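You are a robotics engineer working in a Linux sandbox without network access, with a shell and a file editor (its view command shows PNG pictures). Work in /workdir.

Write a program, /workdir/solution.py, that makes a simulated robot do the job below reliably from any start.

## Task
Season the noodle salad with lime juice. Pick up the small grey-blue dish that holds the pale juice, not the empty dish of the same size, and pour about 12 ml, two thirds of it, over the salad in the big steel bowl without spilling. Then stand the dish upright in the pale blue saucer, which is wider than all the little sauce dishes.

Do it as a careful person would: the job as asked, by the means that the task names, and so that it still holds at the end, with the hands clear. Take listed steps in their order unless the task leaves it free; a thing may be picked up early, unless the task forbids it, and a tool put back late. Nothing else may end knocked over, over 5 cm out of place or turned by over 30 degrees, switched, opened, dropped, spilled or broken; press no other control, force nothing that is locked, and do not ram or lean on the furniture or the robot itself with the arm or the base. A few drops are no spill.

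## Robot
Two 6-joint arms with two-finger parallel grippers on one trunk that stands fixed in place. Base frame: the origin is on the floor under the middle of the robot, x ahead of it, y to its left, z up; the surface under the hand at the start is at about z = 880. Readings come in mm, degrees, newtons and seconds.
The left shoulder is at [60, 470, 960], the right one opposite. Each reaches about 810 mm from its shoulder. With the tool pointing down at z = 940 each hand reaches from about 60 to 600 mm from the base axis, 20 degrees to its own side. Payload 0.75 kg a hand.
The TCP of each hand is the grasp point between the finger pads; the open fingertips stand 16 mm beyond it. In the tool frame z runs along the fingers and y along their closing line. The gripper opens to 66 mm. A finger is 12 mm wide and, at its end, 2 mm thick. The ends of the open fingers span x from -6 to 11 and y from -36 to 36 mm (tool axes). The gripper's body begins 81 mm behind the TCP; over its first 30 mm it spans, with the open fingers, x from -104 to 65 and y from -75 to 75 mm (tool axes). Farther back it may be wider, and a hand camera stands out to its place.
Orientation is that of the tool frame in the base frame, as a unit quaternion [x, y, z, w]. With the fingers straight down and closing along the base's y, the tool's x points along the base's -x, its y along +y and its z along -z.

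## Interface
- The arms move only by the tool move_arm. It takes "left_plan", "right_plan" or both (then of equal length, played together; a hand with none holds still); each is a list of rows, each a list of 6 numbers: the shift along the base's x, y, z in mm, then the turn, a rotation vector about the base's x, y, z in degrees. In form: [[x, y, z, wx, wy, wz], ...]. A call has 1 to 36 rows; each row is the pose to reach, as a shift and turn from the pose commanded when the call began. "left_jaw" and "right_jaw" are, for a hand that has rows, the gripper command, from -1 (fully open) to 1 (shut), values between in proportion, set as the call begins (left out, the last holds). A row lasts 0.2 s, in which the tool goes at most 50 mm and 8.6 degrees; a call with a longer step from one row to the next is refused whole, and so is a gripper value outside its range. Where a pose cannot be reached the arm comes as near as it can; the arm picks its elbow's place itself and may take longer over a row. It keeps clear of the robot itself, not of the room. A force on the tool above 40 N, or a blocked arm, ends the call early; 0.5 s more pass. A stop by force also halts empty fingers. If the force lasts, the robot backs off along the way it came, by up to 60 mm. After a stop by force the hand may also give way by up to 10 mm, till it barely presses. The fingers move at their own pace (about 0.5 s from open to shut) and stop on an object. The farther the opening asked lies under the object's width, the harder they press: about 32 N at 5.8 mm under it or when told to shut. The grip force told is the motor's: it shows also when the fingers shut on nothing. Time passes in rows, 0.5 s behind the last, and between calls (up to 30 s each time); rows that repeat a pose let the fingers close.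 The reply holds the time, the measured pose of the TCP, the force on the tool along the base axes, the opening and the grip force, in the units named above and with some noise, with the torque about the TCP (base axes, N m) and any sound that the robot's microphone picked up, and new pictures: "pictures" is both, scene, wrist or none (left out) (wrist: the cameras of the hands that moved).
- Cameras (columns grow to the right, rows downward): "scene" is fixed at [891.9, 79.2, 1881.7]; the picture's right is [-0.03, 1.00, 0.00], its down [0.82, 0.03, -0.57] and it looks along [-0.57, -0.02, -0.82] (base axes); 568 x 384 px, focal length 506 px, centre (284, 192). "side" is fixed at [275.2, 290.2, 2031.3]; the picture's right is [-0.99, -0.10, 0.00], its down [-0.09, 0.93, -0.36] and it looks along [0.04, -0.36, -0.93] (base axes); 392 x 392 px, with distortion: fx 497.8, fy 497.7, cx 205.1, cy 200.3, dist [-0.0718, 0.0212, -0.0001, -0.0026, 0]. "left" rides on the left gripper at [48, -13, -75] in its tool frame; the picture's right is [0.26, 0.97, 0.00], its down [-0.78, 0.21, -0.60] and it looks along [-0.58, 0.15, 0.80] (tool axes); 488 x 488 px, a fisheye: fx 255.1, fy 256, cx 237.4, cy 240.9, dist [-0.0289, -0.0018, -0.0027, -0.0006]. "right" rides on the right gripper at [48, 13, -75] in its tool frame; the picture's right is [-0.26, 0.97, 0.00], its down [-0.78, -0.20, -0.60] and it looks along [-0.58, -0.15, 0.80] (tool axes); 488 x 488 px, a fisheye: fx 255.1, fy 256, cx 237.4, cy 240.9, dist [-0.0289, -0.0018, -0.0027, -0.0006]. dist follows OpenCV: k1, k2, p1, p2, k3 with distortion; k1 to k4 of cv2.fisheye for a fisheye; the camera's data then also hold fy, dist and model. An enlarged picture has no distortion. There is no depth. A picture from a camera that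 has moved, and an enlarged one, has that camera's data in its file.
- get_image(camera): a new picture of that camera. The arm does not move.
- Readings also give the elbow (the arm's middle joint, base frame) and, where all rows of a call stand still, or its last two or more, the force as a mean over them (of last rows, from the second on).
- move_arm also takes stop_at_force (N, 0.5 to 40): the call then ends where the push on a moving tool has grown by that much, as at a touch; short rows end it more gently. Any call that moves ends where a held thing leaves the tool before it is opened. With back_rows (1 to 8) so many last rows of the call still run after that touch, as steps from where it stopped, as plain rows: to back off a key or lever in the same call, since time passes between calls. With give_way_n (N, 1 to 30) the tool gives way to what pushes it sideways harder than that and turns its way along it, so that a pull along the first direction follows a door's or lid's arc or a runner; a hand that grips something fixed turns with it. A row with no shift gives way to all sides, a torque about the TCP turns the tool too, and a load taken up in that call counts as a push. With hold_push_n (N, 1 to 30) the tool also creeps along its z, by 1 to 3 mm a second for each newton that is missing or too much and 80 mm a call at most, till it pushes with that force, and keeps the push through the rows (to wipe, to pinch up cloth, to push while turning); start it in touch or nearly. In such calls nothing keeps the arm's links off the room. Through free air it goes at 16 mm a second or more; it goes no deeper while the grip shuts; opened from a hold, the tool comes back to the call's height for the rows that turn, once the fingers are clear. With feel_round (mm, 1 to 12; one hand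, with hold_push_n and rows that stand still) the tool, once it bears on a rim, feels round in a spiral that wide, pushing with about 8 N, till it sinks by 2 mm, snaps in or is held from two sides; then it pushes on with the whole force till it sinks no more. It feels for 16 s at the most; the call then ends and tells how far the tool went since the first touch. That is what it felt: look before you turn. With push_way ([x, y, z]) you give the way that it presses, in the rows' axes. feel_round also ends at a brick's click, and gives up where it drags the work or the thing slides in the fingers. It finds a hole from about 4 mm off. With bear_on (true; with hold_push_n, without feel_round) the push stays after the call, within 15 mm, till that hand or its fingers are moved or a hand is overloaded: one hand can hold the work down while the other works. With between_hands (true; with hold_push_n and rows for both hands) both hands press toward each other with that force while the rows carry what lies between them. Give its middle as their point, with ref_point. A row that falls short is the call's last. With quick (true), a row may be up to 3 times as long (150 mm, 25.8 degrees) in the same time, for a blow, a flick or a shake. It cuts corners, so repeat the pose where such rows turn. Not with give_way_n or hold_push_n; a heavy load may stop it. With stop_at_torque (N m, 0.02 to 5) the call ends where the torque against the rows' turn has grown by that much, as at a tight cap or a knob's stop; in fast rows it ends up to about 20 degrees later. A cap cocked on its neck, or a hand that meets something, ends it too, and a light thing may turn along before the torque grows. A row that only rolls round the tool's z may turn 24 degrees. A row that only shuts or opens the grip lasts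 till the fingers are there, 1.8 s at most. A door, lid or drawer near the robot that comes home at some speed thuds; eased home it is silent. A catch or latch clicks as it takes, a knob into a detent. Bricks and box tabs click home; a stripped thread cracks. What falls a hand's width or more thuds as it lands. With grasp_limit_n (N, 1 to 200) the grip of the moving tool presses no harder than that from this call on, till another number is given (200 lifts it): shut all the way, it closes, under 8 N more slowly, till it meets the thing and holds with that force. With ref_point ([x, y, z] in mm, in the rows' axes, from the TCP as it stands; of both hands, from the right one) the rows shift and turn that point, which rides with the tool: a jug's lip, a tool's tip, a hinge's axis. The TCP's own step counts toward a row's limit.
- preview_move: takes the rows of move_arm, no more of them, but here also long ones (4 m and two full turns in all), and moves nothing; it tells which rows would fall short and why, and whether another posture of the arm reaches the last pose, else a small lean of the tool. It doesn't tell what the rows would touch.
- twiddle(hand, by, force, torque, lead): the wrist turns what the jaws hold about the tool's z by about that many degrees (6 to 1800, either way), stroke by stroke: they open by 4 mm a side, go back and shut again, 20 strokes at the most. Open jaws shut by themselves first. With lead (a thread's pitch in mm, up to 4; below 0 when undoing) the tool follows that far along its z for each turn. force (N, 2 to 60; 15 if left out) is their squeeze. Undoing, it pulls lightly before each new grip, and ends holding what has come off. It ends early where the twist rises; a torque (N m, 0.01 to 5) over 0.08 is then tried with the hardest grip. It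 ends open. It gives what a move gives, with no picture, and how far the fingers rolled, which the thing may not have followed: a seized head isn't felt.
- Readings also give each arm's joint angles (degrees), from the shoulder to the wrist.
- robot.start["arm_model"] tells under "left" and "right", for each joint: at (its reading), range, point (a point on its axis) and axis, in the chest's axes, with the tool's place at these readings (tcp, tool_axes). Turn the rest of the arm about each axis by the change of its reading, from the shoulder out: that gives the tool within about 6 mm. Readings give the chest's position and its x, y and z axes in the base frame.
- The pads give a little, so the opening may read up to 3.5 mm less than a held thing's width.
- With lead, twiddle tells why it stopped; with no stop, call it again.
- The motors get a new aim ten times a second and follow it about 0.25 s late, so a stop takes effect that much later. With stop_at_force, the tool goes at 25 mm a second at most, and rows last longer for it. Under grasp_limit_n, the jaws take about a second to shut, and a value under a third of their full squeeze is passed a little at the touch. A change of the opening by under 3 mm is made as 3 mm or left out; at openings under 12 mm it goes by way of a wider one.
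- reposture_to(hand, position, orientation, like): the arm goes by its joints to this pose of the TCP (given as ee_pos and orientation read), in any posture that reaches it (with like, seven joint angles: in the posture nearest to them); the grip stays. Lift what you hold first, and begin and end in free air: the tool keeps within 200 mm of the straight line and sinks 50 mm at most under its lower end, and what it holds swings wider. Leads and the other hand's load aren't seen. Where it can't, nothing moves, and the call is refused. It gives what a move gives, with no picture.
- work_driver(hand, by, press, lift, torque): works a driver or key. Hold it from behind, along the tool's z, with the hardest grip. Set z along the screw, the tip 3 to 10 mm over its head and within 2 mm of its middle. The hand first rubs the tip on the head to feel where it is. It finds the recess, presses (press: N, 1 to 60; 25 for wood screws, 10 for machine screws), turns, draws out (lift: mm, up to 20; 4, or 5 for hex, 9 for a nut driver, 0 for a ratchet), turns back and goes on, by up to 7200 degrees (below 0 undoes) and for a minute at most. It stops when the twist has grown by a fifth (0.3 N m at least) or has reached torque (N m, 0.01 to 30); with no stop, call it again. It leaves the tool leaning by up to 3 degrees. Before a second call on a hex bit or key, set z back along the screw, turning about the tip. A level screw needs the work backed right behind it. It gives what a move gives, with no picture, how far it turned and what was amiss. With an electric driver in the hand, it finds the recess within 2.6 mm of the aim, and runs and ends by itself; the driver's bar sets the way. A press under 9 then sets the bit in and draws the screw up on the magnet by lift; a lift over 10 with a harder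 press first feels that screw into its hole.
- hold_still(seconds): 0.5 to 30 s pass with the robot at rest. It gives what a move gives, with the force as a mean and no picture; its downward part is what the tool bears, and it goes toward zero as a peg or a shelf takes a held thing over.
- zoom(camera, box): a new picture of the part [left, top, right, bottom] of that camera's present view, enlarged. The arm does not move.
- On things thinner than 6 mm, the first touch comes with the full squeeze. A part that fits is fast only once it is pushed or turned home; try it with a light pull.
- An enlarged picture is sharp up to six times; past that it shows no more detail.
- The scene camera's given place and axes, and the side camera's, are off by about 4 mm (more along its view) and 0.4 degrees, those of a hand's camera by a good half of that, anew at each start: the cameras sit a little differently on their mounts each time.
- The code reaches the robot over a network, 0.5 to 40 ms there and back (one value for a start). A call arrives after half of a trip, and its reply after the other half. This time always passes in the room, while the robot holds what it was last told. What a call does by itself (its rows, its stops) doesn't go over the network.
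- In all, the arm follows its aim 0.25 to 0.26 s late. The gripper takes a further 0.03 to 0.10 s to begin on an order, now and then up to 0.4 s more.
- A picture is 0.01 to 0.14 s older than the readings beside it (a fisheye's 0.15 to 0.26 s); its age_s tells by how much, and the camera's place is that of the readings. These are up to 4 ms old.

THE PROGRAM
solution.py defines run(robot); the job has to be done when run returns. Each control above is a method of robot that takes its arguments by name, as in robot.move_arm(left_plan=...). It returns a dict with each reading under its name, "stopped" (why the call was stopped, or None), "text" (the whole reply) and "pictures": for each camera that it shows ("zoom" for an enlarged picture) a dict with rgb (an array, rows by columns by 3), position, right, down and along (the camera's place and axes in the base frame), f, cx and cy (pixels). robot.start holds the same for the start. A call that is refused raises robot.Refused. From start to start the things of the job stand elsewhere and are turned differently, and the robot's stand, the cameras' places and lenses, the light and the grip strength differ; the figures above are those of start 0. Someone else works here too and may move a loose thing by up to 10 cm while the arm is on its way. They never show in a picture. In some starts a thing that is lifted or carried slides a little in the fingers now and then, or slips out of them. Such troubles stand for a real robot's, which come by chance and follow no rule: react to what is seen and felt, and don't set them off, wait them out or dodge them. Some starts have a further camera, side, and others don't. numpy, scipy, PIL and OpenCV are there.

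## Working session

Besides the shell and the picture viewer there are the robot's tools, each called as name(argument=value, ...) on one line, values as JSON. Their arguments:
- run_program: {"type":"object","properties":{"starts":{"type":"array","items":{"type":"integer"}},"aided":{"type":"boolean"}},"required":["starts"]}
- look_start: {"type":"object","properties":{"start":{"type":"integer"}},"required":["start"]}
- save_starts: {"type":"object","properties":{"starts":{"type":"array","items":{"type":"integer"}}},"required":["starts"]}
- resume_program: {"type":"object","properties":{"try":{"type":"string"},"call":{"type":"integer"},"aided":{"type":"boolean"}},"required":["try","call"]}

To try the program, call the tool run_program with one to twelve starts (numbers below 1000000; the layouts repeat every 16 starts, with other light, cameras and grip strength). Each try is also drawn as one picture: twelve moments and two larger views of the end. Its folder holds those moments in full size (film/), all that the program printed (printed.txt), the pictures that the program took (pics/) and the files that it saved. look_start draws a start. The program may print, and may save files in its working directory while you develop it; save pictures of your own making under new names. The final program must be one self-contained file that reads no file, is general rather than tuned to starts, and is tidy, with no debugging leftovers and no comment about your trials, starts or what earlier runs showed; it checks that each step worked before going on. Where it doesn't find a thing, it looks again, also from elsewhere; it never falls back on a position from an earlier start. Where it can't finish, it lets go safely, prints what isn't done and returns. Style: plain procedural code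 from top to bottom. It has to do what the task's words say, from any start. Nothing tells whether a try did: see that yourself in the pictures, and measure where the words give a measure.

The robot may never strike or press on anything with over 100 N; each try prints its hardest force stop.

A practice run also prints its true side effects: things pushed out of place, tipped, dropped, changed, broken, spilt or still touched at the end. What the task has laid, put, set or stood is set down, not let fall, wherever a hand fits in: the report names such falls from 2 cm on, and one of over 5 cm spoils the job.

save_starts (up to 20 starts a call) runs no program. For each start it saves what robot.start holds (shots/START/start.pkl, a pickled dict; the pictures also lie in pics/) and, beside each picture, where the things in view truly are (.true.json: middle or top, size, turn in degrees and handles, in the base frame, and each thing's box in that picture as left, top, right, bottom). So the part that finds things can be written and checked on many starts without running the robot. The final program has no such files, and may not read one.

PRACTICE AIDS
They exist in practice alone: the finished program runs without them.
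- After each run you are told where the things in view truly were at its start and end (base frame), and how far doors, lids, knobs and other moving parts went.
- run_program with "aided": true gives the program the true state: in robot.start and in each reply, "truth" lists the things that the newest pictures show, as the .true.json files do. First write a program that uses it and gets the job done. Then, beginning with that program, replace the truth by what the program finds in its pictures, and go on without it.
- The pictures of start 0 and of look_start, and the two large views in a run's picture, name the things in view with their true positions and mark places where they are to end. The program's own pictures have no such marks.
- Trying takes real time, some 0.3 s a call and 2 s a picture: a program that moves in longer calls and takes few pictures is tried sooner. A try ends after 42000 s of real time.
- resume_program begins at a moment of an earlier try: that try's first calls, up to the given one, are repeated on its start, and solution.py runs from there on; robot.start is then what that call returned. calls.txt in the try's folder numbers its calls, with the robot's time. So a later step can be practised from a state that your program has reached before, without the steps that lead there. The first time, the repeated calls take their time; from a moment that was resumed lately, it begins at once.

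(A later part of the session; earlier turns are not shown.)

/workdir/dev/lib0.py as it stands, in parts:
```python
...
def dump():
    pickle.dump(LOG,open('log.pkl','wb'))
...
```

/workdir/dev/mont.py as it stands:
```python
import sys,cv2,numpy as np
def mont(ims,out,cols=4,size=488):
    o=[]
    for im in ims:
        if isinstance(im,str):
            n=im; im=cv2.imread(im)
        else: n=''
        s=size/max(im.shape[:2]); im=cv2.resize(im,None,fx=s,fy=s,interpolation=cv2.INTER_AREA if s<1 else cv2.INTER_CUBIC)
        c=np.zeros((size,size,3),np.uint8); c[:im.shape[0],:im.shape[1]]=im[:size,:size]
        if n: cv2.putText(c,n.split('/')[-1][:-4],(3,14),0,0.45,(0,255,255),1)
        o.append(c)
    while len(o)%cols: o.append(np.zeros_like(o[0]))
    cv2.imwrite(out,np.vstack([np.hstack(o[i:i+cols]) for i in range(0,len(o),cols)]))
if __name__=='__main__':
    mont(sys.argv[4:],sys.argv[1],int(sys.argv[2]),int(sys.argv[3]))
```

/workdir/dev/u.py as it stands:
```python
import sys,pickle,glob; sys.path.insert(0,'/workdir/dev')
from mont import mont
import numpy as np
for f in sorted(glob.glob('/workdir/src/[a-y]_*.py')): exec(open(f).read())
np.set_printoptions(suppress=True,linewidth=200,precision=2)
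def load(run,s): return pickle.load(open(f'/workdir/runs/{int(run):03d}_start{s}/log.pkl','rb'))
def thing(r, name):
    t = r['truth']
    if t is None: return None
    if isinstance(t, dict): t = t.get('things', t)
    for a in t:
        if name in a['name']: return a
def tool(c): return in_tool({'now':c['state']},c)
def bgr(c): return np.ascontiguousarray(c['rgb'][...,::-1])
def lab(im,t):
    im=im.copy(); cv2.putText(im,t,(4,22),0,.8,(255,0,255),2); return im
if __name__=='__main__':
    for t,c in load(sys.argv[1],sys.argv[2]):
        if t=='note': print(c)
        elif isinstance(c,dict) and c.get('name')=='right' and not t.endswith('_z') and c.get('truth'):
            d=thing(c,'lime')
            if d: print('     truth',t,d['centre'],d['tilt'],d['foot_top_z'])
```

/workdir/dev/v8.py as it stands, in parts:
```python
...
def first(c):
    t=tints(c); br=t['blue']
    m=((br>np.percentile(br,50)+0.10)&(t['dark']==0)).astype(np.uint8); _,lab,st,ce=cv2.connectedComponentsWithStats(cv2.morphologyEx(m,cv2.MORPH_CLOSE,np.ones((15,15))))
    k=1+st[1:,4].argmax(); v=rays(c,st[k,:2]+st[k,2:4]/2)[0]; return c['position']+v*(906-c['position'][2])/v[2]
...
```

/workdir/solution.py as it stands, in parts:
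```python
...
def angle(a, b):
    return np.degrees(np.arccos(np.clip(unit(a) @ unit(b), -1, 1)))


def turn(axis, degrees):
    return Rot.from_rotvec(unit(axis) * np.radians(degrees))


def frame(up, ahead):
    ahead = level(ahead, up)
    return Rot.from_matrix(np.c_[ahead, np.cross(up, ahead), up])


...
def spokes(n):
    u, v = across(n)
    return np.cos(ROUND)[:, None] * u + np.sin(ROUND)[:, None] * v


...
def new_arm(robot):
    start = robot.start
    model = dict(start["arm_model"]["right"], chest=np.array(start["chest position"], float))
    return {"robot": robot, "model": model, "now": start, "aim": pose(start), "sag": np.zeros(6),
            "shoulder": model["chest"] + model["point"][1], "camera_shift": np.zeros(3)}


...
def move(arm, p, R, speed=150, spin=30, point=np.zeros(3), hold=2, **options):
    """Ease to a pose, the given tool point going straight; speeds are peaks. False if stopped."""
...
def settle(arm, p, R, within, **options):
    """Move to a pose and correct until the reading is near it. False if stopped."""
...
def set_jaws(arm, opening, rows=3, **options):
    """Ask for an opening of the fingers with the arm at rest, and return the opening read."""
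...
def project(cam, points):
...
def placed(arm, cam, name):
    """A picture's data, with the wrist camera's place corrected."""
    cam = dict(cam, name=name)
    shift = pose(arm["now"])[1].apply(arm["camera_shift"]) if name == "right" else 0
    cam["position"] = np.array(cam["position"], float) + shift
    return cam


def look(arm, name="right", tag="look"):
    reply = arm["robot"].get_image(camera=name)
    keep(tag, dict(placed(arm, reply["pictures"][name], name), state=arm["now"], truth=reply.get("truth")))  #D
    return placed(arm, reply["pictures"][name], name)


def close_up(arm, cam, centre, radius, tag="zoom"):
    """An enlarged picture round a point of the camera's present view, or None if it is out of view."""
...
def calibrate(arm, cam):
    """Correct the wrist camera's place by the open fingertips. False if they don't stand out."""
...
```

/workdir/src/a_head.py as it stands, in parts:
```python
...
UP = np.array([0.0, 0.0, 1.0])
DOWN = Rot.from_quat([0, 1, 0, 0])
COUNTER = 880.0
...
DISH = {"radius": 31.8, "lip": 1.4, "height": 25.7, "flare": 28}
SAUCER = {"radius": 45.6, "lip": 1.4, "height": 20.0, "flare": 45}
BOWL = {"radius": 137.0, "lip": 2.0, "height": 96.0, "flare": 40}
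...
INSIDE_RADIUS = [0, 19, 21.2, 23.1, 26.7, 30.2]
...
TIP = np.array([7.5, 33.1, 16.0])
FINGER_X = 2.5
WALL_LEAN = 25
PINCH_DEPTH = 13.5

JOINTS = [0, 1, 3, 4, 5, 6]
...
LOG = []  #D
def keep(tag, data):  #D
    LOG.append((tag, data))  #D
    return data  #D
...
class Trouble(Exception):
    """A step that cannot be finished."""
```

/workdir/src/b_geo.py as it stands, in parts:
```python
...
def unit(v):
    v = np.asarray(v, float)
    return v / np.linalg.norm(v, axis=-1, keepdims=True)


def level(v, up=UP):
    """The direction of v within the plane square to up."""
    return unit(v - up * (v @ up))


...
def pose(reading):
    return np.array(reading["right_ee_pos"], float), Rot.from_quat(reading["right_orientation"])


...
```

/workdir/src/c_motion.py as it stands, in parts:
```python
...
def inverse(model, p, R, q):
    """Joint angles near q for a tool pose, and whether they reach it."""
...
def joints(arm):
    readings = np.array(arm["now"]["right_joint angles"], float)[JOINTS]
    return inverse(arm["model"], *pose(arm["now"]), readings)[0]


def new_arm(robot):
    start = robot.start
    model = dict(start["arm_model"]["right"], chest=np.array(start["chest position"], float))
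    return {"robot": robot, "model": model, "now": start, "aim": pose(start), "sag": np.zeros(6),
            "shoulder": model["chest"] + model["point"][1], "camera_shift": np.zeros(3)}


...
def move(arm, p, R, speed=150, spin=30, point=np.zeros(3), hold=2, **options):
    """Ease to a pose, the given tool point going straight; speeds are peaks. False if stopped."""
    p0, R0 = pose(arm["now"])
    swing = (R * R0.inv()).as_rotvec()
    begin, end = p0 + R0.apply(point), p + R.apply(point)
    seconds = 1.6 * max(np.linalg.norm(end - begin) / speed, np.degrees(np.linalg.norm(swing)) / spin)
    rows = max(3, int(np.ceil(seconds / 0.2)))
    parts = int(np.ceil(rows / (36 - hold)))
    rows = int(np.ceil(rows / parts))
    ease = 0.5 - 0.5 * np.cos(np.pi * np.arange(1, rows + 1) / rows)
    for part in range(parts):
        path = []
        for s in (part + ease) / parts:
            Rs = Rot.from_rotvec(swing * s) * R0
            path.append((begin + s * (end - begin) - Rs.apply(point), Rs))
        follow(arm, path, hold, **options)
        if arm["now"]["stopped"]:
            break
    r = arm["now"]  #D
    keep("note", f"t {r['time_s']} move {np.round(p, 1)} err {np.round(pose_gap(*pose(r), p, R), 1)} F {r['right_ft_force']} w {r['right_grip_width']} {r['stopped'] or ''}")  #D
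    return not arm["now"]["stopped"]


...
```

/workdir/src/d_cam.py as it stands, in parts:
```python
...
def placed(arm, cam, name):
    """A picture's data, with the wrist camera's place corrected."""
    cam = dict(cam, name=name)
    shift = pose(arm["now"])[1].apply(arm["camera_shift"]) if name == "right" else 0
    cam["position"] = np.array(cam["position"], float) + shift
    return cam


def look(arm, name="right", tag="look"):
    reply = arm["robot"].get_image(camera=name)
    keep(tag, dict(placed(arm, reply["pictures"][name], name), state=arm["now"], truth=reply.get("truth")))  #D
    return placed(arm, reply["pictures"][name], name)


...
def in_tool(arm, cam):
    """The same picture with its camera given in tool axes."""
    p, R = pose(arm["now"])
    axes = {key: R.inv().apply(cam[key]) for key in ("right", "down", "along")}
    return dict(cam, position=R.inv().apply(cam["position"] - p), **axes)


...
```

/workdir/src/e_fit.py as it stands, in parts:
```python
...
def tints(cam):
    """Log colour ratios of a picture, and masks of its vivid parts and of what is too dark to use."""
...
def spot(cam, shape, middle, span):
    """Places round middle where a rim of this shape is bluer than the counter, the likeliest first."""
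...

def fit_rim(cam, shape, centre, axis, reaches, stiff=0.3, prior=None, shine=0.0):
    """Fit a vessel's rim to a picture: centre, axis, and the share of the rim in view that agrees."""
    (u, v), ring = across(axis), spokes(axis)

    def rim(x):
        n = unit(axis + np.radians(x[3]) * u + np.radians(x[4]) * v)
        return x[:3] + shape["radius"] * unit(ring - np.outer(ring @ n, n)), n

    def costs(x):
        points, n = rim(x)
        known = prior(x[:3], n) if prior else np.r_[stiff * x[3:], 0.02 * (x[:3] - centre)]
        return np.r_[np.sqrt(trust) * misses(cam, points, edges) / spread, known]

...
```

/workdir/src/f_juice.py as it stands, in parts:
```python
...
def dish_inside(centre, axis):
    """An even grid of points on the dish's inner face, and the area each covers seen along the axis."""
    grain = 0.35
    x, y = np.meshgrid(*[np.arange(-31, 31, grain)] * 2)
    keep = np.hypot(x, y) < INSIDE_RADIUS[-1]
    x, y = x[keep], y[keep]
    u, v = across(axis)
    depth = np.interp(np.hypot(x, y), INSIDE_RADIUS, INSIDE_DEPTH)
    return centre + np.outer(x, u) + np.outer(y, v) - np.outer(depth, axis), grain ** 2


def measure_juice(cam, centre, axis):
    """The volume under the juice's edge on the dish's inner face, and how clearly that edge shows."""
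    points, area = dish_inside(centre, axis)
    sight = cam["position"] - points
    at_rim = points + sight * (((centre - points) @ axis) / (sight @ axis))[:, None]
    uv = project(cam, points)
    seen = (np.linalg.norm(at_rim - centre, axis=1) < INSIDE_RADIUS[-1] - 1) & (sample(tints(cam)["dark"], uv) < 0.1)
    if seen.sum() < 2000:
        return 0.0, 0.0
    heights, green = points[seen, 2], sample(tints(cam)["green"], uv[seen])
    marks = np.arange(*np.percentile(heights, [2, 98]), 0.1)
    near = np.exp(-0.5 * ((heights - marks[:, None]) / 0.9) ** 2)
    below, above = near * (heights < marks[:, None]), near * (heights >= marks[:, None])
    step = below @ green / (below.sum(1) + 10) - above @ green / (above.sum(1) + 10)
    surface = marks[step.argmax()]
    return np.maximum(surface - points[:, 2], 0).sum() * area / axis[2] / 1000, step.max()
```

```bash
cd /workdir && cp -r src src_old1 && python3 - <<'EOF'
def sub(path, old, new):
    s=open(path).read(); assert old in s, (path, old); open(path,'w').write(s.replace(old,new))

sub('src/c_motion.py','''"shoulder": model["chest"] + model["point"][1], "camera_shift": np.zeros(3)}
''','''"shoulder": model["chest"] + model["point"][1], "camera_shift": np.zeros(3),
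            "skew": Rot.identity(), "dish": None}


def hand(arm):
    """The tool's pose, with its orientation corrected by what was last seen to stand level."""
    p, R = pose(arm["now"])
    return p, arm["skew"] * R


def reachable(arm, p, R):
    """Whether a pose is within reach, with some room to spare."""
    return all(inverse(arm["model"], p + extra * unit(p - arm["shoulder"]), arm["skew"].inv() * R, joints(arm))[1]
               for extra in (0, 15))
''')
sub('src/c_motion.py','''    p0, R0 = pose(arm["now"])
    swing =''','''    (p0, R0), R = pose(arm["now"]), arm["skew"].inv() * R
    swing =''')
sub('src/d_cam.py','''    cam = dict(cam, name=name)
    shift = pose(arm["now"])[1].apply(arm["camera_shift"]) if name == "right" else 0
    cam["position"] = np.array(cam["position"], float) + shift
    return cam
''','''    cam = dict(cam, name=name, position=np.array(cam["position"], float))
    if name == "right":
        p, R = hand(arm)
        cam["position"] = p + arm["skew"].apply(cam["position"] - p) + R.apply(arm["camera_shift"])
        cam.update({key: arm["skew"].apply(cam[key]) for key in ("right", "down", "along")})
    return cam
''')
sub('src/d_cam.py','''    p, R = pose(arm["now"])
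    axes =''','''    p, R = hand(arm)
    axes =''')
s=open('src/d_cam.py').read().replace('state=arm["now"], truth','state=arm["now"], skew=arm["skew"], dish=arm["dish"], truth'); open('src/d_cam.py','w').write(s)
sub('src/f_juice.py','''    keep = np.hypot(x, y) < INSIDE_RADIUS[-1]
    x, y = x[keep], y[keep]''','''    within = np.hypot(x, y) < INSIDE_RADIUS[-1]
    x, y = x[within], y[within]''')
sub('src/f_juice.py','def measure_juice(cam, centre, axis):','def measure_juice(cam, centre, axis, up):')
sub('src/f_juice.py','heights, green = points[seen, 2],','heights, green = points[seen] @ up,')
sub('src/f_juice.py','np.maximum(surface - points[:, 2], 0).sum() * area / axis[2] / 1000','np.maximum(surface - points @ up, 0).sum() * area / (axis @ up) / 1000')
sub('dev/u.py',"in_tool({'now':c['state']},c)","in_tool({'now':c['state'],'skew':c.get('skew',Rot.identity())},c)")
EOF
cd dev && cat > x6.py <<'EOF'
from u import *
for s in (0,2,3,5):
    L=load(8,s); B=np.array(thing(L[0][1],'steel')['centre'])+[0,0,47]; D=np.array(thing(L[0][1],'lime')['centre'])+[0,0,13]; S=B+[195,-289,-76]
    for t,c in L:
        G={'far':D,'near':D,'saucer':S,'saucer2':S}.get(t) if isinstance(c,dict) else None
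        if G is not None:
            sh=DISH if G is D else SAUCER
            P=spot(c,sh,G,130)
            if not P: continue
            C,n,q=fit_rim(c,sh,P[0],UP,(12,8,5,3,2))
            if sh is SAUCER: C=c['position']+(C-c['position'])*33.2/47
        if t in('far_z','near_z','saucer_z','saucer2_z') and P:
            C,n,q=fit_rim(c,DISH,C,n,(3,1.5,.8)); print(s,t,C.round(1),round(q,2),np.round(measure_juice(c,C,n,n),3).tolist())
EOF
python3 x6.py
```

```text
0 far_z [ 335.5 -223.   895.1] 1.0 [20.646, 0.03]
0 near_z [ 336.7 -217.2  895.5] 0.98 [20.864, 0.053]
0 near_z [ 336.1 -214.3  896.5] 0.95 [20.861, 0.048]
0 saucer_z [ 528.7 -291.3  957.6] 0.75 [2.419, 0.005]
0 saucer2_z [ 538.7 -278.8  934. ] 0.8 [26.945, 0.003]
2 far_z [ 400.9 -134.1  922.8] 1.0 [20.869, 0.036]
2 near_z [ 402.  -138.9  919.1] 0.98 [21.316, 0.05]
2 near_z [ 403.1 -141.1  917.5] 0.98 [21.312, 0.049]
2 saucer_z [ 586.3 -233.5  971.6] 0.62 [3.32, 0.011]
2 saucer2_z [ 595.7 -230.9  951.5] 0.73 [9.001, 0.002]
3 far_z [ 410.3 -234.1  898.7] 1.0 [20.869, 0.035]
3 near_z [ 413.6 -235.2  899.5] 1.0 [21.095, 0.043]
3 near_z [ 415.5 -233.4  901.1] 0.98 [21.319, 0.043]
5 far_z [ 338.8 -288.9  897.7] 1.0 [20.869, 0.034]
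5 near_z [ 336.1 -285.4  900.3] 0.96 [21.091, 0.055]
5 near_z [ 334.5 -283.5  900.4] 0.96 [21.086, 0.049]
5 saucer_z [ 532.  -280.8  964.5] 0.87 [3.168, 0.006]
5 saucer2_z [ 538.3 -269.3  944.2] 0.78 [8.111, 0.005]
```

```bash
cd /workdir && cat > src/g_find.py <<'EOF'
# ---------------------------------------------------------------- finding things

def look_past_dish(arm, tag="look"):
    """A wrist picture in which the held dish is masked out."""
    cam = look(arm, tag=tag)
    if arm["dish"]:
        (centre, axis), (p, R) = arm["dish"], hand(arm)
        outline = np.r_[centre + 36 * spokes(axis), centre - DISH["height"] * axis + 25 * spokes(axis)]
        hull = cv2.convexHull(project(cam, p + R.apply(outline)).round().astype(np.int32))
        cv2.fillConvexPoly(tints(cam)["dark"], hull, 1.0)
    return cam


def level_by(arm, centre, axis):
    """Turn the hand's frame about the tool so that a standing vessel is upright, and return its centre."""
    righting = Rot.align_vectors([UP], [axis])[0]
    p = hand(arm)[0]
    arm["skew"] = righting * arm["skew"]
    return p + righting.apply(centre - p)


def locate(arm, shape, guess):
    """The middle of a standing vessel's rim near guess, by the wrist camera, or None."""
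    cam = look_past_dish(arm, "loc")
    if shape is BOWL:
        grid = [np.array([x, y, 0]) for x in range(-105, 106, 35) for y in range(-105, 106, 35)]
        starts, reaches = [guess + shift for shift in sorted(grid, key=np.linalg.norm)], (20, 14, 10, 6, 3, 2)
    else:
        starts, reaches = spot(cam, shape, guess, 130)[:3] + [guess], (12, 8, 5, 3, 2)
    for start in starts:
        centre, axis, share = fit_rim(cam, shape, start, UP, reaches)
        keep("note", f"  coarse {shape['radius']} {centre.round(1)} tilt {angle(axis, UP):.1f} q {share:.2f}")  #D
        if share < 0.6 or angle(axis, UP) > 12 or abs(centre[2] - guess[2]) > 32:
            continue
        if shape is BOWL:
            return level_by(arm, *fit_rim(cam, shape, centre, axis, (3, 2, 1.2))[:2])
        near = close_up(arm, cam, centre, 1.3 * shape["radius"], "loc_z")
        if near is None:
            continue
        centre, axis, share = fit_rim(mask_held(arm, near), shape, centre, axis, (3, 1.5, 0.8))
        keep("note", f"  fine {centre.round(1)} tilt {angle(axis, UP):.1f} q {share:.2f}")  #D
        if shape is DISH:
            arm["juice"], contrast = measure_juice(near, centre, axis, axis)
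            keep("note", f"  juice {arm['juice']:.1f} {contrast:.3f}")  #D
            if contrast < 0.016:
                continue
        if share > 0.5:
            return level_by(arm, centre, axis)
    return None


def sightings(arm, cams, shape):
    """Likely places of a vessel within the arm's range, the best of each picture first."""
    middle = np.array([450, -100, COUNTER + shape["height"]])
    ranked = [(rank, place) for cam in cams for rank, place in enumerate(
        c for c in spot(cam, shape, middle, 420) if np.linalg.norm(c - arm["shoulder"]) < 700 + shape["radius"])]
    return [place for rank, place in sorted(ranked, key=lambda pair: pair[0]) if rank < 2]


def seek(arm, shape, name, view):
    """Find a vessel: go to view(place, attempt) for each likely place till the wrist camera confirms it."""
    cams, tried = arm["overview"], []
    for lookout in LOOKOUTS:
        for place in sightings(arm, cams, shape) + [np.r_[lookout, COUNTER + shape["height"]]]:
            attempt = sum(np.linalg.norm(place - other) < 60 for other in tried)
            tried.append(place)
            spot_pose = view(place, attempt) if attempt < 2 else None
            if spot_pose and reachable(arm, *spot_pose):
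                travel(arm, *spot_pose)
                found = locate(arm, shape, place)
                if found is not None:
                    return found
        cams = [look(arm, cam["name"]) for cam in cams]
    raise Trouble(f"the {name} was not found")


EOF
python3 - <<'EOF'
s=open('/workdir/src/g_find.py').read()
old=s[s.index('def look_past_dish'):s.index('def level_by')]
new='''def mask_held(arm, cam):
    """Mark the held dish in a wrist picture as a part not to be used."""
    if arm["dish"]:
        (centre, axis), (p, R) = arm["dish"], hand(arm)
        outline = np.r_[centre + 35 * spokes(axis), centre - DISH["height"] * axis + 25 * spokes(axis)]
        hull = cv2.convexHull(project(cam, p + R.apply(outline)).round().astype(np.int32))
        cv2.fillConvexPoly(tints(cam)["dark"], hull, 1.0)
    return cam


'''
s=s.replace(old,new).replace('cam = look_past_dish(arm, "loc")','cam = mask_held(arm, look(arm, tag="loc"))')
open('/workdir/src/g_find.py','w').write(s)
EOF
cat > src/h_job.py <<'EOF'
# ---------------------------------------------------------------- holding the dish

def pinch_pose(centre, side, back=0.0):
    """The tool pose with the fingers astride the dish's wall on one side, drawn back along them."""
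    lean = np.radians(WALL_LEAN)
    z, y = -np.cos(lean) * UP - np.sin(lean) * side, np.sin(lean) * UP - np.cos(lean) * side
    R = Rot.from_matrix(np.c_[np.cross(y, z), y, z])
    return centre + (DISH["radius"] - 0.4) * side + R.apply([-FINGER_X, 0, PINCH_DEPTH - TIP[2] - back]), R


def carry_pose(arm, centre, side):
    """The tool pose that holds the dish upright with its rim's middle at centre, pinched on that side."""
    held, axis = arm["dish"]
    R = frame(UP, side) * frame(axis, TO_WALL).inv()
    return centre - R.apply(held), R


def pinched_wall(centre, axis):
    """The point of the rim between the fingers, in tool axes."""
    return centre + DISH["radius"] * level(TO_WALL, axis)


def pinch_prior(centre, axis):
    """How far a place of the dish in the hand is from one that the shut fingers allow."""
    x, y, z = pinched_wall(centre, axis)
    return np.array([(x - FINGER_X) / 0.5, (y + 1.5) / 0.2, (z - 1.5) / 8, axis[0] / 0.015, (axis[1] - HELD_AXIS[1]) / 0.005])


def check_hold(arm, tag="held"):
    """Measure how the dish sits in the fingers; return the wrist picture and a close-up in tool axes."""
    cam = look(arm, tag=tag)
    (centre, axis), (p, R) = arm["dish"], hand(arm)
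    near = in_tool(arm, close_up(arm, cam, p + R.apply(centre), 44, tag + "_z"))
    fits = [fit_rim(near, DISH, centre + [0, 0, slide], axis, (5, 3, 1.5, 0.8), pinch_prior, 0.4) for slide in (0, 6)]
    centre, axis, share = max(fits, key=lambda fit: fit[2])
    keep("note", f"  {tag} C {centre.round(1)} n {axis.round(3)} q {share:.2f} depth {TIP[2] - pinched_wall(centre, axis)[2]:.1f} w {arm['now']['right_grip_width']}")  #D
    if arm["now"]["right_grip_width"] < 1:
        arm["dish"] = None
        raise Trouble("the dish has left the fingers")
    if share > 0.45:
        arm["dish"] = centre, axis
    return cam, near


def travel(arm, p, R, **options):
    """A move through free air, gentle enough for the juice."""
    if not move(arm, p, R, **{"speed": 100 if arm["dish"] else 200, "spin": 22 if arm["dish"] else 35, **options}):
        raise Trouble(f"the arm was stopped: {arm['now']['stopped']}")


def let_go(arm):
    """Open the fingers a little and draw them straight out and up."""
    set_jaws(arm, 13, 6, grasp_limit_n=5)
    arm["dish"] = None
    p, R = hand(arm)
    move(arm, p + R.apply([0, 0, -25]), R, speed=25)
    move(arm, p + R.apply([0, 0, -80]), R, speed=80, right_jaw=1 - 22 / 33)


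# ---------------------------------------------------------------- the steps

def calibrate_camera(arm, bowl):
    """Hold the open fingers over bare counter beside the bowl and calibrate the wrist camera by them."""
    for shift in ([20, -235], [-40, -250], [-30, -190], [60, -280]):
        travel(arm, np.r_[bowl[:2] + shift, COUNTER + 190], DOWN, right_jaw=-1)
        if calibrate(arm, look(arm, tag="cal")):
            return


def pinch_side(arm, dish, bowl):
    """The side of the dish to pinch: away from the bowl, as nearly as the arm can."""
    sides = [turn(UP, swing).apply(level(dish - bowl)) for swing in (0, -30, 30, -60, 60)]
    return next((side for side in sides if all(reachable(arm, *pinch_pose(dish, side, back)) for back in (0, 150))), sides[0])


def reach_dish(arm, dish, side):
    """Bring the open fingers astride the wall, measuring on the way; None if the dish is no longer there."""
    for back, leeway in ((70, 30), (28, 10)):
        travel(arm, *pinch_pose(dish, side, back), speed=80)
        seen = locate(arm, DISH, dish)
        if seen is None or np.linalg.norm(seen - dish) > leeway:
            return None
        dish = seen
    settle(arm, *pinch_pose(dish, side, 18), 1.5, speed=25)
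    look(arm, tag="pre")  #D
    travel(arm, *pinch_pose(dish, side), speed=15)
    return dish


def pick_up(arm, bowl):
    def view(place, attempt):
        return pinch_pose(place, turn(UP, -35 * attempt).apply(pinch_side(arm, place, bowl)), 150)

    set_jaws(arm, 22, 1)
    dish = seek(arm, DISH, "dish of lime juice", view)
    for _ in range(4):
        side = pinch_side(arm, dish, bowl)
        at = reach_dish(arm, dish, side)
        if at is not None:
            break
        travel(arm, *pinch_pose(dish, side, 150))
        seen = locate(arm, DISH, dish)
        dish = seen if seen is not None else seek(arm, DISH, "dish of lime juice", view)
    dish = at
    p, R = hand(arm)
    keep("note", f"  open C {R.inv().apply(dish - p).round(1)} n {R.inv().apply(UP).round(3)}")  #D
    close_up(arm, look(arm, tag="open"), dish, 44, "open_z")  #D
    for force in GRIP:
        set_jaws(arm, 0, 8 if force == 3 else 3, grasp_limit_n=force)
    arm["dish"] = np.array([FINGER_X, -1.5, TIP[2] - PINCH_DEPTH]) - DISH["radius"] * level(TO_WALL, HELD_AXIS), HELD_AXIS
    check_hold(arm, "shut")
    travel(arm, *carry_pose(arm, dish + 15 * UP, side), speed=15)
    check_hold(arm, "lift1")
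    travel(arm, *carry_pose(arm, dish + 135 * UP, side), speed=60)
    check_hold(arm, "lift2")
    return dish


def pour_pose(arm, bowl, short, tilt, rise=0.0):
    """The tool pose that tips the dish low over the salad, short of the bowl's middle, and its lip in tool axes."""
    side = level(arm["shoulder"] - bowl)
    way = np.cross(UP, side)
    foot = DISH["height"] * np.cos(np.radians(tilt)) - 10 * np.sin(np.radians(tilt))
    lip = bowl + short * side - 10 * way + (foot - POUR_DEPTH + rise) * UP
    p, R = carry_pose(arm, lip - DISH["radius"] * way, side)
    tipping = turn(np.cross(UP, way), tilt)
    return lip + tipping.apply(p - lip), tipping * R, R.inv().apply(lip - p)


def shortfall(arm, bowl, stages):
    """How far short of the bowl's middle the dish must stay for the arm to reach these tilts and rises."""
    return next((short for short in range(30, 200, 10)
                 if all(reachable(arm, *pour_pose(arm, bowl, short, *stage)[:2]) for stage in stages)), 200)


def tip_dish(arm, bowl, short, tilt, rise, spin, hold):
    """Move the dish about its lip; return the bowl's new place, the dish's tilt, and the juice left in it."""
    p, R, lip = pour_pose(arm, bowl, short, tilt, rise)
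    travel(arm, p, R, speed=40, spin=spin, point=lip, hold=hold)
    cam, near = check_hold(arm, "tip")
    centre, axis, share = fit_rim(mask_held(arm, cam), BOWL, bowl, UP, (10, 6, 3, 2, 1.2) if rise else (6, 3, 2, 1.2))
    keep("note", f"  bowl {centre.round(1)} tilt {angle(axis, UP):.1f} q {share:.2f}")  #D
    if share > 0.3 and angle(axis, UP) < 4 and np.linalg.norm(centre - bowl) < 15:
        bowl = level_by(arm, centre, axis)
    up = hand(arm)[1].inv().apply(UP)
    left, contrast = measure_juice(near, *arm["dish"], up)
    keep("note", f"  POUR asked {tilt:.1f} tilt {angle(arm['dish'][1], up):.1f} left {left:.2f} c {contrast:.3f}")  #D
    return bowl, angle(arm["dish"][1], up), left


def pour(arm):
    def view(place, attempt):
        return pour_pose(arm, place, shortfall(arm, place, [(0, 75)]) + 40 * attempt, 0, 75)[:2]

    goal = 0.30 * arm["juice"]
    bowl = seek(arm, BOWL, "salad bowl", view)
    short = shortfall(arm, bowl, [(0, 30), (13, 0), (35, 0)])
    for tilt, rise in ((0, 30), (12, 8)):
        bowl, tilt, left = tip_dish(arm, bowl, short, tilt, rise, 6, 3)
    step = 17 - tilt
    for _ in range(14):
        bowl, tilt, left = tip_dish(arm, bowl, short, tilt + step, 0, 3, 12)
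        if left < goal + 0.35 or tilt > 35:
            break
        step = np.clip(1.1 * (left - goal), 1, 3)
    tip_dish(arm, bowl, short, 0, 30, 8, 3)
    travel(arm, *view(bowl, 0), speed=60)
    check_hold(arm, "after")


def set_down(arm):
    def over(place, height, aside):
        side = level(arm["shoulder"] - place)
        return carry_pose(arm, place + height * UP + aside * np.cross(UP, side), side)

    saucer = seek(arm, SAUCER, "saucer", lambda place, attempt: over(place, 140, 70 + 30 * attempt))
    travel(arm, *over(saucer, 60, 45), speed=70)
    saucer = locate(arm, SAUCER, saucer)
    check_hold(arm, "presaucer")
    for gap in (25, 12, 6, 3, 0):
        sag = arm["sag"]
        travel(arm, *over(saucer, REST + gap, 0), speed=40 if gap > 20 else 12)
        close_up(arm, look(arm, tag="down"), saucer, 62, "down_z")  #D
        p, R = hand(arm)
        keep("note", f"  down {gap} at {(p + R.apply(arm['dish'][0]) - saucer - REST * UP).round(1)}")  #D
        if (p + R.apply(arm["dish"][0]) - saucer)[2] < REST + 1.5:
            break
    arm["sag"] = sag
    let_go(arm)
    close_up(arm, look(arm, tag="free"), saucer, 62, "free_z")  #D
    p, R = hand(arm)
    travel(arm, p + 60 * UP, R)
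    return saucer


def job(arm):
    pictures = arm["robot"].start["pictures"]
    arm["overview"] = [placed(arm, pictures[name], name) for name in ("scene", "side") if name in pictures]
    bowl = sightings(arm, arm["overview"], BOWL)[0]
    calibrate_camera(arm, bowl)
    pick_up(arm, bowl)
    pour(arm)
    saucer = set_down(arm)
    arm["now"] = arm["robot"].hold_still(seconds=4)  #D
    close_up(arm, look(arm, tag="end"), saucer, 55, "end_z")  #D
    close_up(arm, arm["overview"][-1], bowl, 220, "end_bowl")  #D


def run(robot):
    keep("start", robot.start)  #D
    arm = new_arm(robot)
    try:
        job(arm)
    except Exception as x:
        import traceback; traceback.print_exc()
    pickle.dump(LOG, open('log.pkl', 'wb'))  #D
EOF
python3 - <<'EOF'
def sub(path, old, new):
    s=open(path).read(); assert old in s, (path, old); open(path,'w').write(s.replace(old,new))
sub('/workdir/src/a_head.py','PINCH_DEPTH = 13.5\n','''PINCH_DEPTH = 15.0
TO_WALL = np.array([0.0, -1.0, 0.0])
HELD_AXIS = np.array([0.0, 0.44, -0.898])
GRIP = (3, 7, 12)

POUR_DEPTH = 36
REST = 9.7
LOOKOUTS = [(330, -280), (330, -80), (400, 100), (520, -120), (520, -300)]
''')
sub('/workdir/src/e_fit.py','reaches, stiff=0.3, prior=None, shine=0.0','reaches, prior=None, shine=0.0')
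sub('/workdir/src/e_fit.py','np.r_[stiff * x[3:]','np.r_[0.3 * x[3:]')
EOF
cat > build.sh <<'EOF'
#!/bin/bash
cd /workdir/src && cat [a-y]_*.py > ../solution.py && python3 -c "import ast;ast.parse(open('/workdir/solution.py').read())" && echo built
EOF
chmod +x build.sh && ./build.sh
```

```text
built
```

run_program(starts=[0,1,3], aided=true)

```text
start 0: the program ran to its end; ended at 120 s after 93 calls; force stops 0; side effects: none; picture: runs/010_start0/film.png
truly, at the start (base frame, mm): grey-blue dish of lime juice middle [340.0, -212.0, 893.0], turned 140.0 degrees; big steel salad bowl middle [360.0, 20.0, 929.0], turned -90.0 degrees; saucer top [555.0, -269.0, 884.0], turned -90.0 degrees; slice of tomato middle [307.0, -58.0, 926.0], turned -90.0 degrees; crumb of minced pork middle [372.0, -62.0, 914.0], turned -87.0 degrees; crumb of minced pork middle [361.0, -57.0, 911.0], turned -86.0 degrees; strip of chilli middle [369.0, -59.0, 909.0], turned -73.0 degrees; crumb of minced pork middle [352.0, -54.0, 910.0], turned -90.0 degrees; slice of tomato middle [313.0, -32.0, 914.0], turned -92.0 degrees; strip of chilli middle [285.0, -26.0, 918.0], turned -78.0 degrees; pinch of chopped herbs middle [328.0, -43.0, 903.0], turned -90.0 degrees; pinch of chopped herbs middle [366.0, -46.0, 903.0], turned -90.0 degrees; crumb of minced pork middle [382.0, -43.0, 911.0], turned -90.0 degrees; slice of tomato middle [335.0, -21.0, 917.0], turned -91.0 degrees; pinch of chopped herbs middle [304.0, -24.0, 903.0], turned -90.0 degrees; pinch of chopped herbs middle [345.0, -20.0, 903.0], turned -91.0 degrees
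truly, at the end (base frame, mm): grey-blue dish of lime juice middle [552.0, -274.0, 898.0], turned 75.0 degrees; big steel salad bowl middle [360.0, 20.0, 929.0], turned -90.0 degrees; saucer top [554.0, -270.0, 884.0], turned -90.0 degrees; pale blue saucer middle [554.0, -270.0, 891.0], turned -90.0 degrees; half onion middle [634.0, -165.0, 895.0], turned -90.0 degrees; strip of chilli middle [683.0, -268.0, 896.0], turned -88.0 degrees; lilac dish of chilli strips middle [684.0, -278.0, 890.0], turned -90.0 degrees; strip of chilli middle [690.0, -271.0, 895.0], turned -89.0 degrees; strip of chilli middle [565.0, -102.0, 883.0], turned -4.0 degrees; strip of chilli middle [707.0, -283.0, 901.0], turned -90.0 degrees; strip of chilli middle [707.0, -287.0, 899.0], turned -91.0 degrees; crumb of minced pork middle [379.0, -62.0, 913.0], turned -169.0 degrees; crumb of minced pork middle [398.0, -48.0, 911.0], turned -131.0 degrees; strip of chilli middle [370.0, -58.0, 909.0], turned -76.0 degrees; pinch of chopped herbs middle [387.0, -40.0, 920.0], turned -110.0 degrees; crumb of minced pork middle [364.0, -53.0, 910.0], turned -115.0 degrees

start 1: the program ran to its end; ended at 120 s after 90 calls; force stops 0; side effects: none; picture: runs/010_start1/film.png
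truly, at the start (base frame, mm): grey-blue dish of lime juice middle [329.0, -220.0, 893.0], turned -17.0 degrees; big steel salad bowl middle [360.0, 170.0, 929.0], turned -90.0 degrees; saucer top [555.0, -119.0, 884.0], turned -90.0 degrees; slice of tomato middle [307.0, 92.0, 926.0], turned -90.0 degrees; slice of tomato middle [357.0, 242.0, 915.0], turned -88.0 degrees; slice of tomato middle [350.0, 234.0, 919.0], turned -88.0 degrees; strip of chilli middle [391.0, 238.0, 917.0], turned -85.0 degrees; pinch of chopped herbs middle [352.0, 237.0, 903.0], turned -90.0 degrees; strip of chilli middle [347.0, 219.0, 916.0], turned -74.0 degrees; strip of chilli middle [397.0, 233.0, 916.0], turned -82.0 degrees; strip of chilli middle [381.0, 224.0, 919.0], turned -81.0 degrees; pinch of chopped herbs middle [314.0, 227.0, 910.0], turned -89.0 degrees; crumb of minced pork middle [372.0, 88.0, 914.0], turned -87.0 degrees; crumb of minced pork middle [361.0, 93.0, 911.0], turned -86.0 degrees; crumb of minced pork middle [352.0, 96.0, 910.0], turned -90.0 degrees; slice of tomato middle [388.0, 228.0, 911.0], turned -93.0 degrees
truly, at the end (base frame, mm): grey-blue dish of lime juice middle [548.0, -124.0, 898.0], turned -68.0 degrees; big steel salad bowl middle [360.0, 170.0, 929.0], turned -90.0 degrees; saucer top [552.0, -121.0, 884.0], turned -90.0 degrees; pale blue saucer middle [552.0, -121.0, 891.0], turned -90.0 degrees; strip of chilli middle [683.0, -118.0, 896.0], turned -88.0 degrees; half onion middle [634.0, -15.0, 895.0], turned -90.0 degrees; lilac dish of chilli strips middle [684.0, -128.0, 890.0], turned -90.0 degrees; strip of chilli middle [690.0, -121.0, 895.0], turned -89.0 degrees; strip of chilli middle [707.0, -133.0, 901.0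], turned -90.0 degrees; strip of chilli middle [707.0, -137.0, 899.0], turned -91.0 degrees; crumb of minced pork middle [365.0, 87.0, 911.0], turned -118.0 degrees; half onion middle [626.0, 76.0, 895.0], turned -90.0 degrees; strip of chilli middle [366.0, 97.0, 911.0], turned -59.0 degrees; pinch of chopped herbs middle [404.0, 106.0, 908.0], turned -98.0 degrees; crumb of minced pork middle [362.0, 100.0, 910.0], turned -96.0 degrees; crumb of minced pork middle [355.0, 99.0, 910.0], turned -79.0 degrees

start 3: the program ran to its end; ended at 119 s after 94 calls; force stops 0; side effects: none; picture: runs/010_start3/film.png
truly, at the start (base frame, mm): grey-blue dish of lime juice middle [419.0, -222.0, 893.0], turned 57.0 degrees; big steel salad bowl middle [360.0, 20.0, 929.0], turned -90.0 degrees; saucer top [555.0, -269.0, 884.0], turned -90.0 degrees; slice of tomato middle [307.0, -58.0, 926.0], turned -90.0 degrees; slice of tomato middle [313.0, -32.0, 914.0], turned -92.0 degrees; strip of chilli middle [285.0, -26.0, 918.0], turned -78.0 degrees; pinch of chopped herbs middle [328.0, -43.0, 903.0], turned -90.0 degrees; pinch of chopped herbs middle [366.0, -46.0, 903.0], turned -90.0 degrees; slice of tomato middle [335.0, -21.0, 917.0], turned -91.0 degrees; pinch of chopped herbs middle [304.0, -24.0, 903.0], turned -90.0 degrees; pinch of chopped herbs middle [345.0, -20.0, 903.0], turned -91.0 degrees; pinch of chopped herbs middle [402.0, -38.0, 903.0], turned -90.0 degrees; pale blue saucer middle [555.0, -269.0, 891.0], turned -90.0 degrees; strip of chilli middle [370.0, -14.0, 913.0], turned -83.0 degrees; strip of chilli middle [391.0, -6.0, 922.0], turned -90.0 degrees; pinch of chopped herbs middle [382.0, -16.0, 903.0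], turned -90.0 degrees
truly, at the end (base frame, mm): grey-blue dish of lime juice middle [543.0, -274.0, 897.0], turned -18.0 degrees; big steel salad bowl middle [360.0, 20.0, 929.0], turned -90.0 degrees; saucer top [549.0, -272.0, 884.0], turned -91.0 degrees; pale blue saucer middle [549.0, -272.0, 891.0], turned -91.0 degrees; half onion middle [634.0, -165.0, 895.0], turned -90.0 degrees; strip of chilli middle [683.0, -268.0, 896.0], turned -88.0 degrees; lilac dish of chilli strips middle [684.0, -277.0, 890.0], turned -90.0 degrees; strip of chilli middle [690.0, -270.0, 895.0], turned -89.0 degrees; strip of chilli middle [707.0, -283.0, 901.0], turned -90.0 degrees; strip of chilli middle [707.0, -287.0, 899.0], turned -91.0 degrees; strip of chilli middle [383.0, -57.0, 909.0], turned -62.0 degrees; pinch of chopped herbs middle [423.0, -34.0, 914.0], turned -79.0 degrees; half onion middle [626.0, -74.0, 895.0], turned -90.0 degrees; pinch of chopped herbs middle [368.0, -46.0, 903.0], turned -89.0 degrees; strip of chilli middle [407.0, -27.0, 906.0], turned 81.0 degrees; red cutting mat middle [630.0, -64.0, 881.0], turned -92.0 degrees
```

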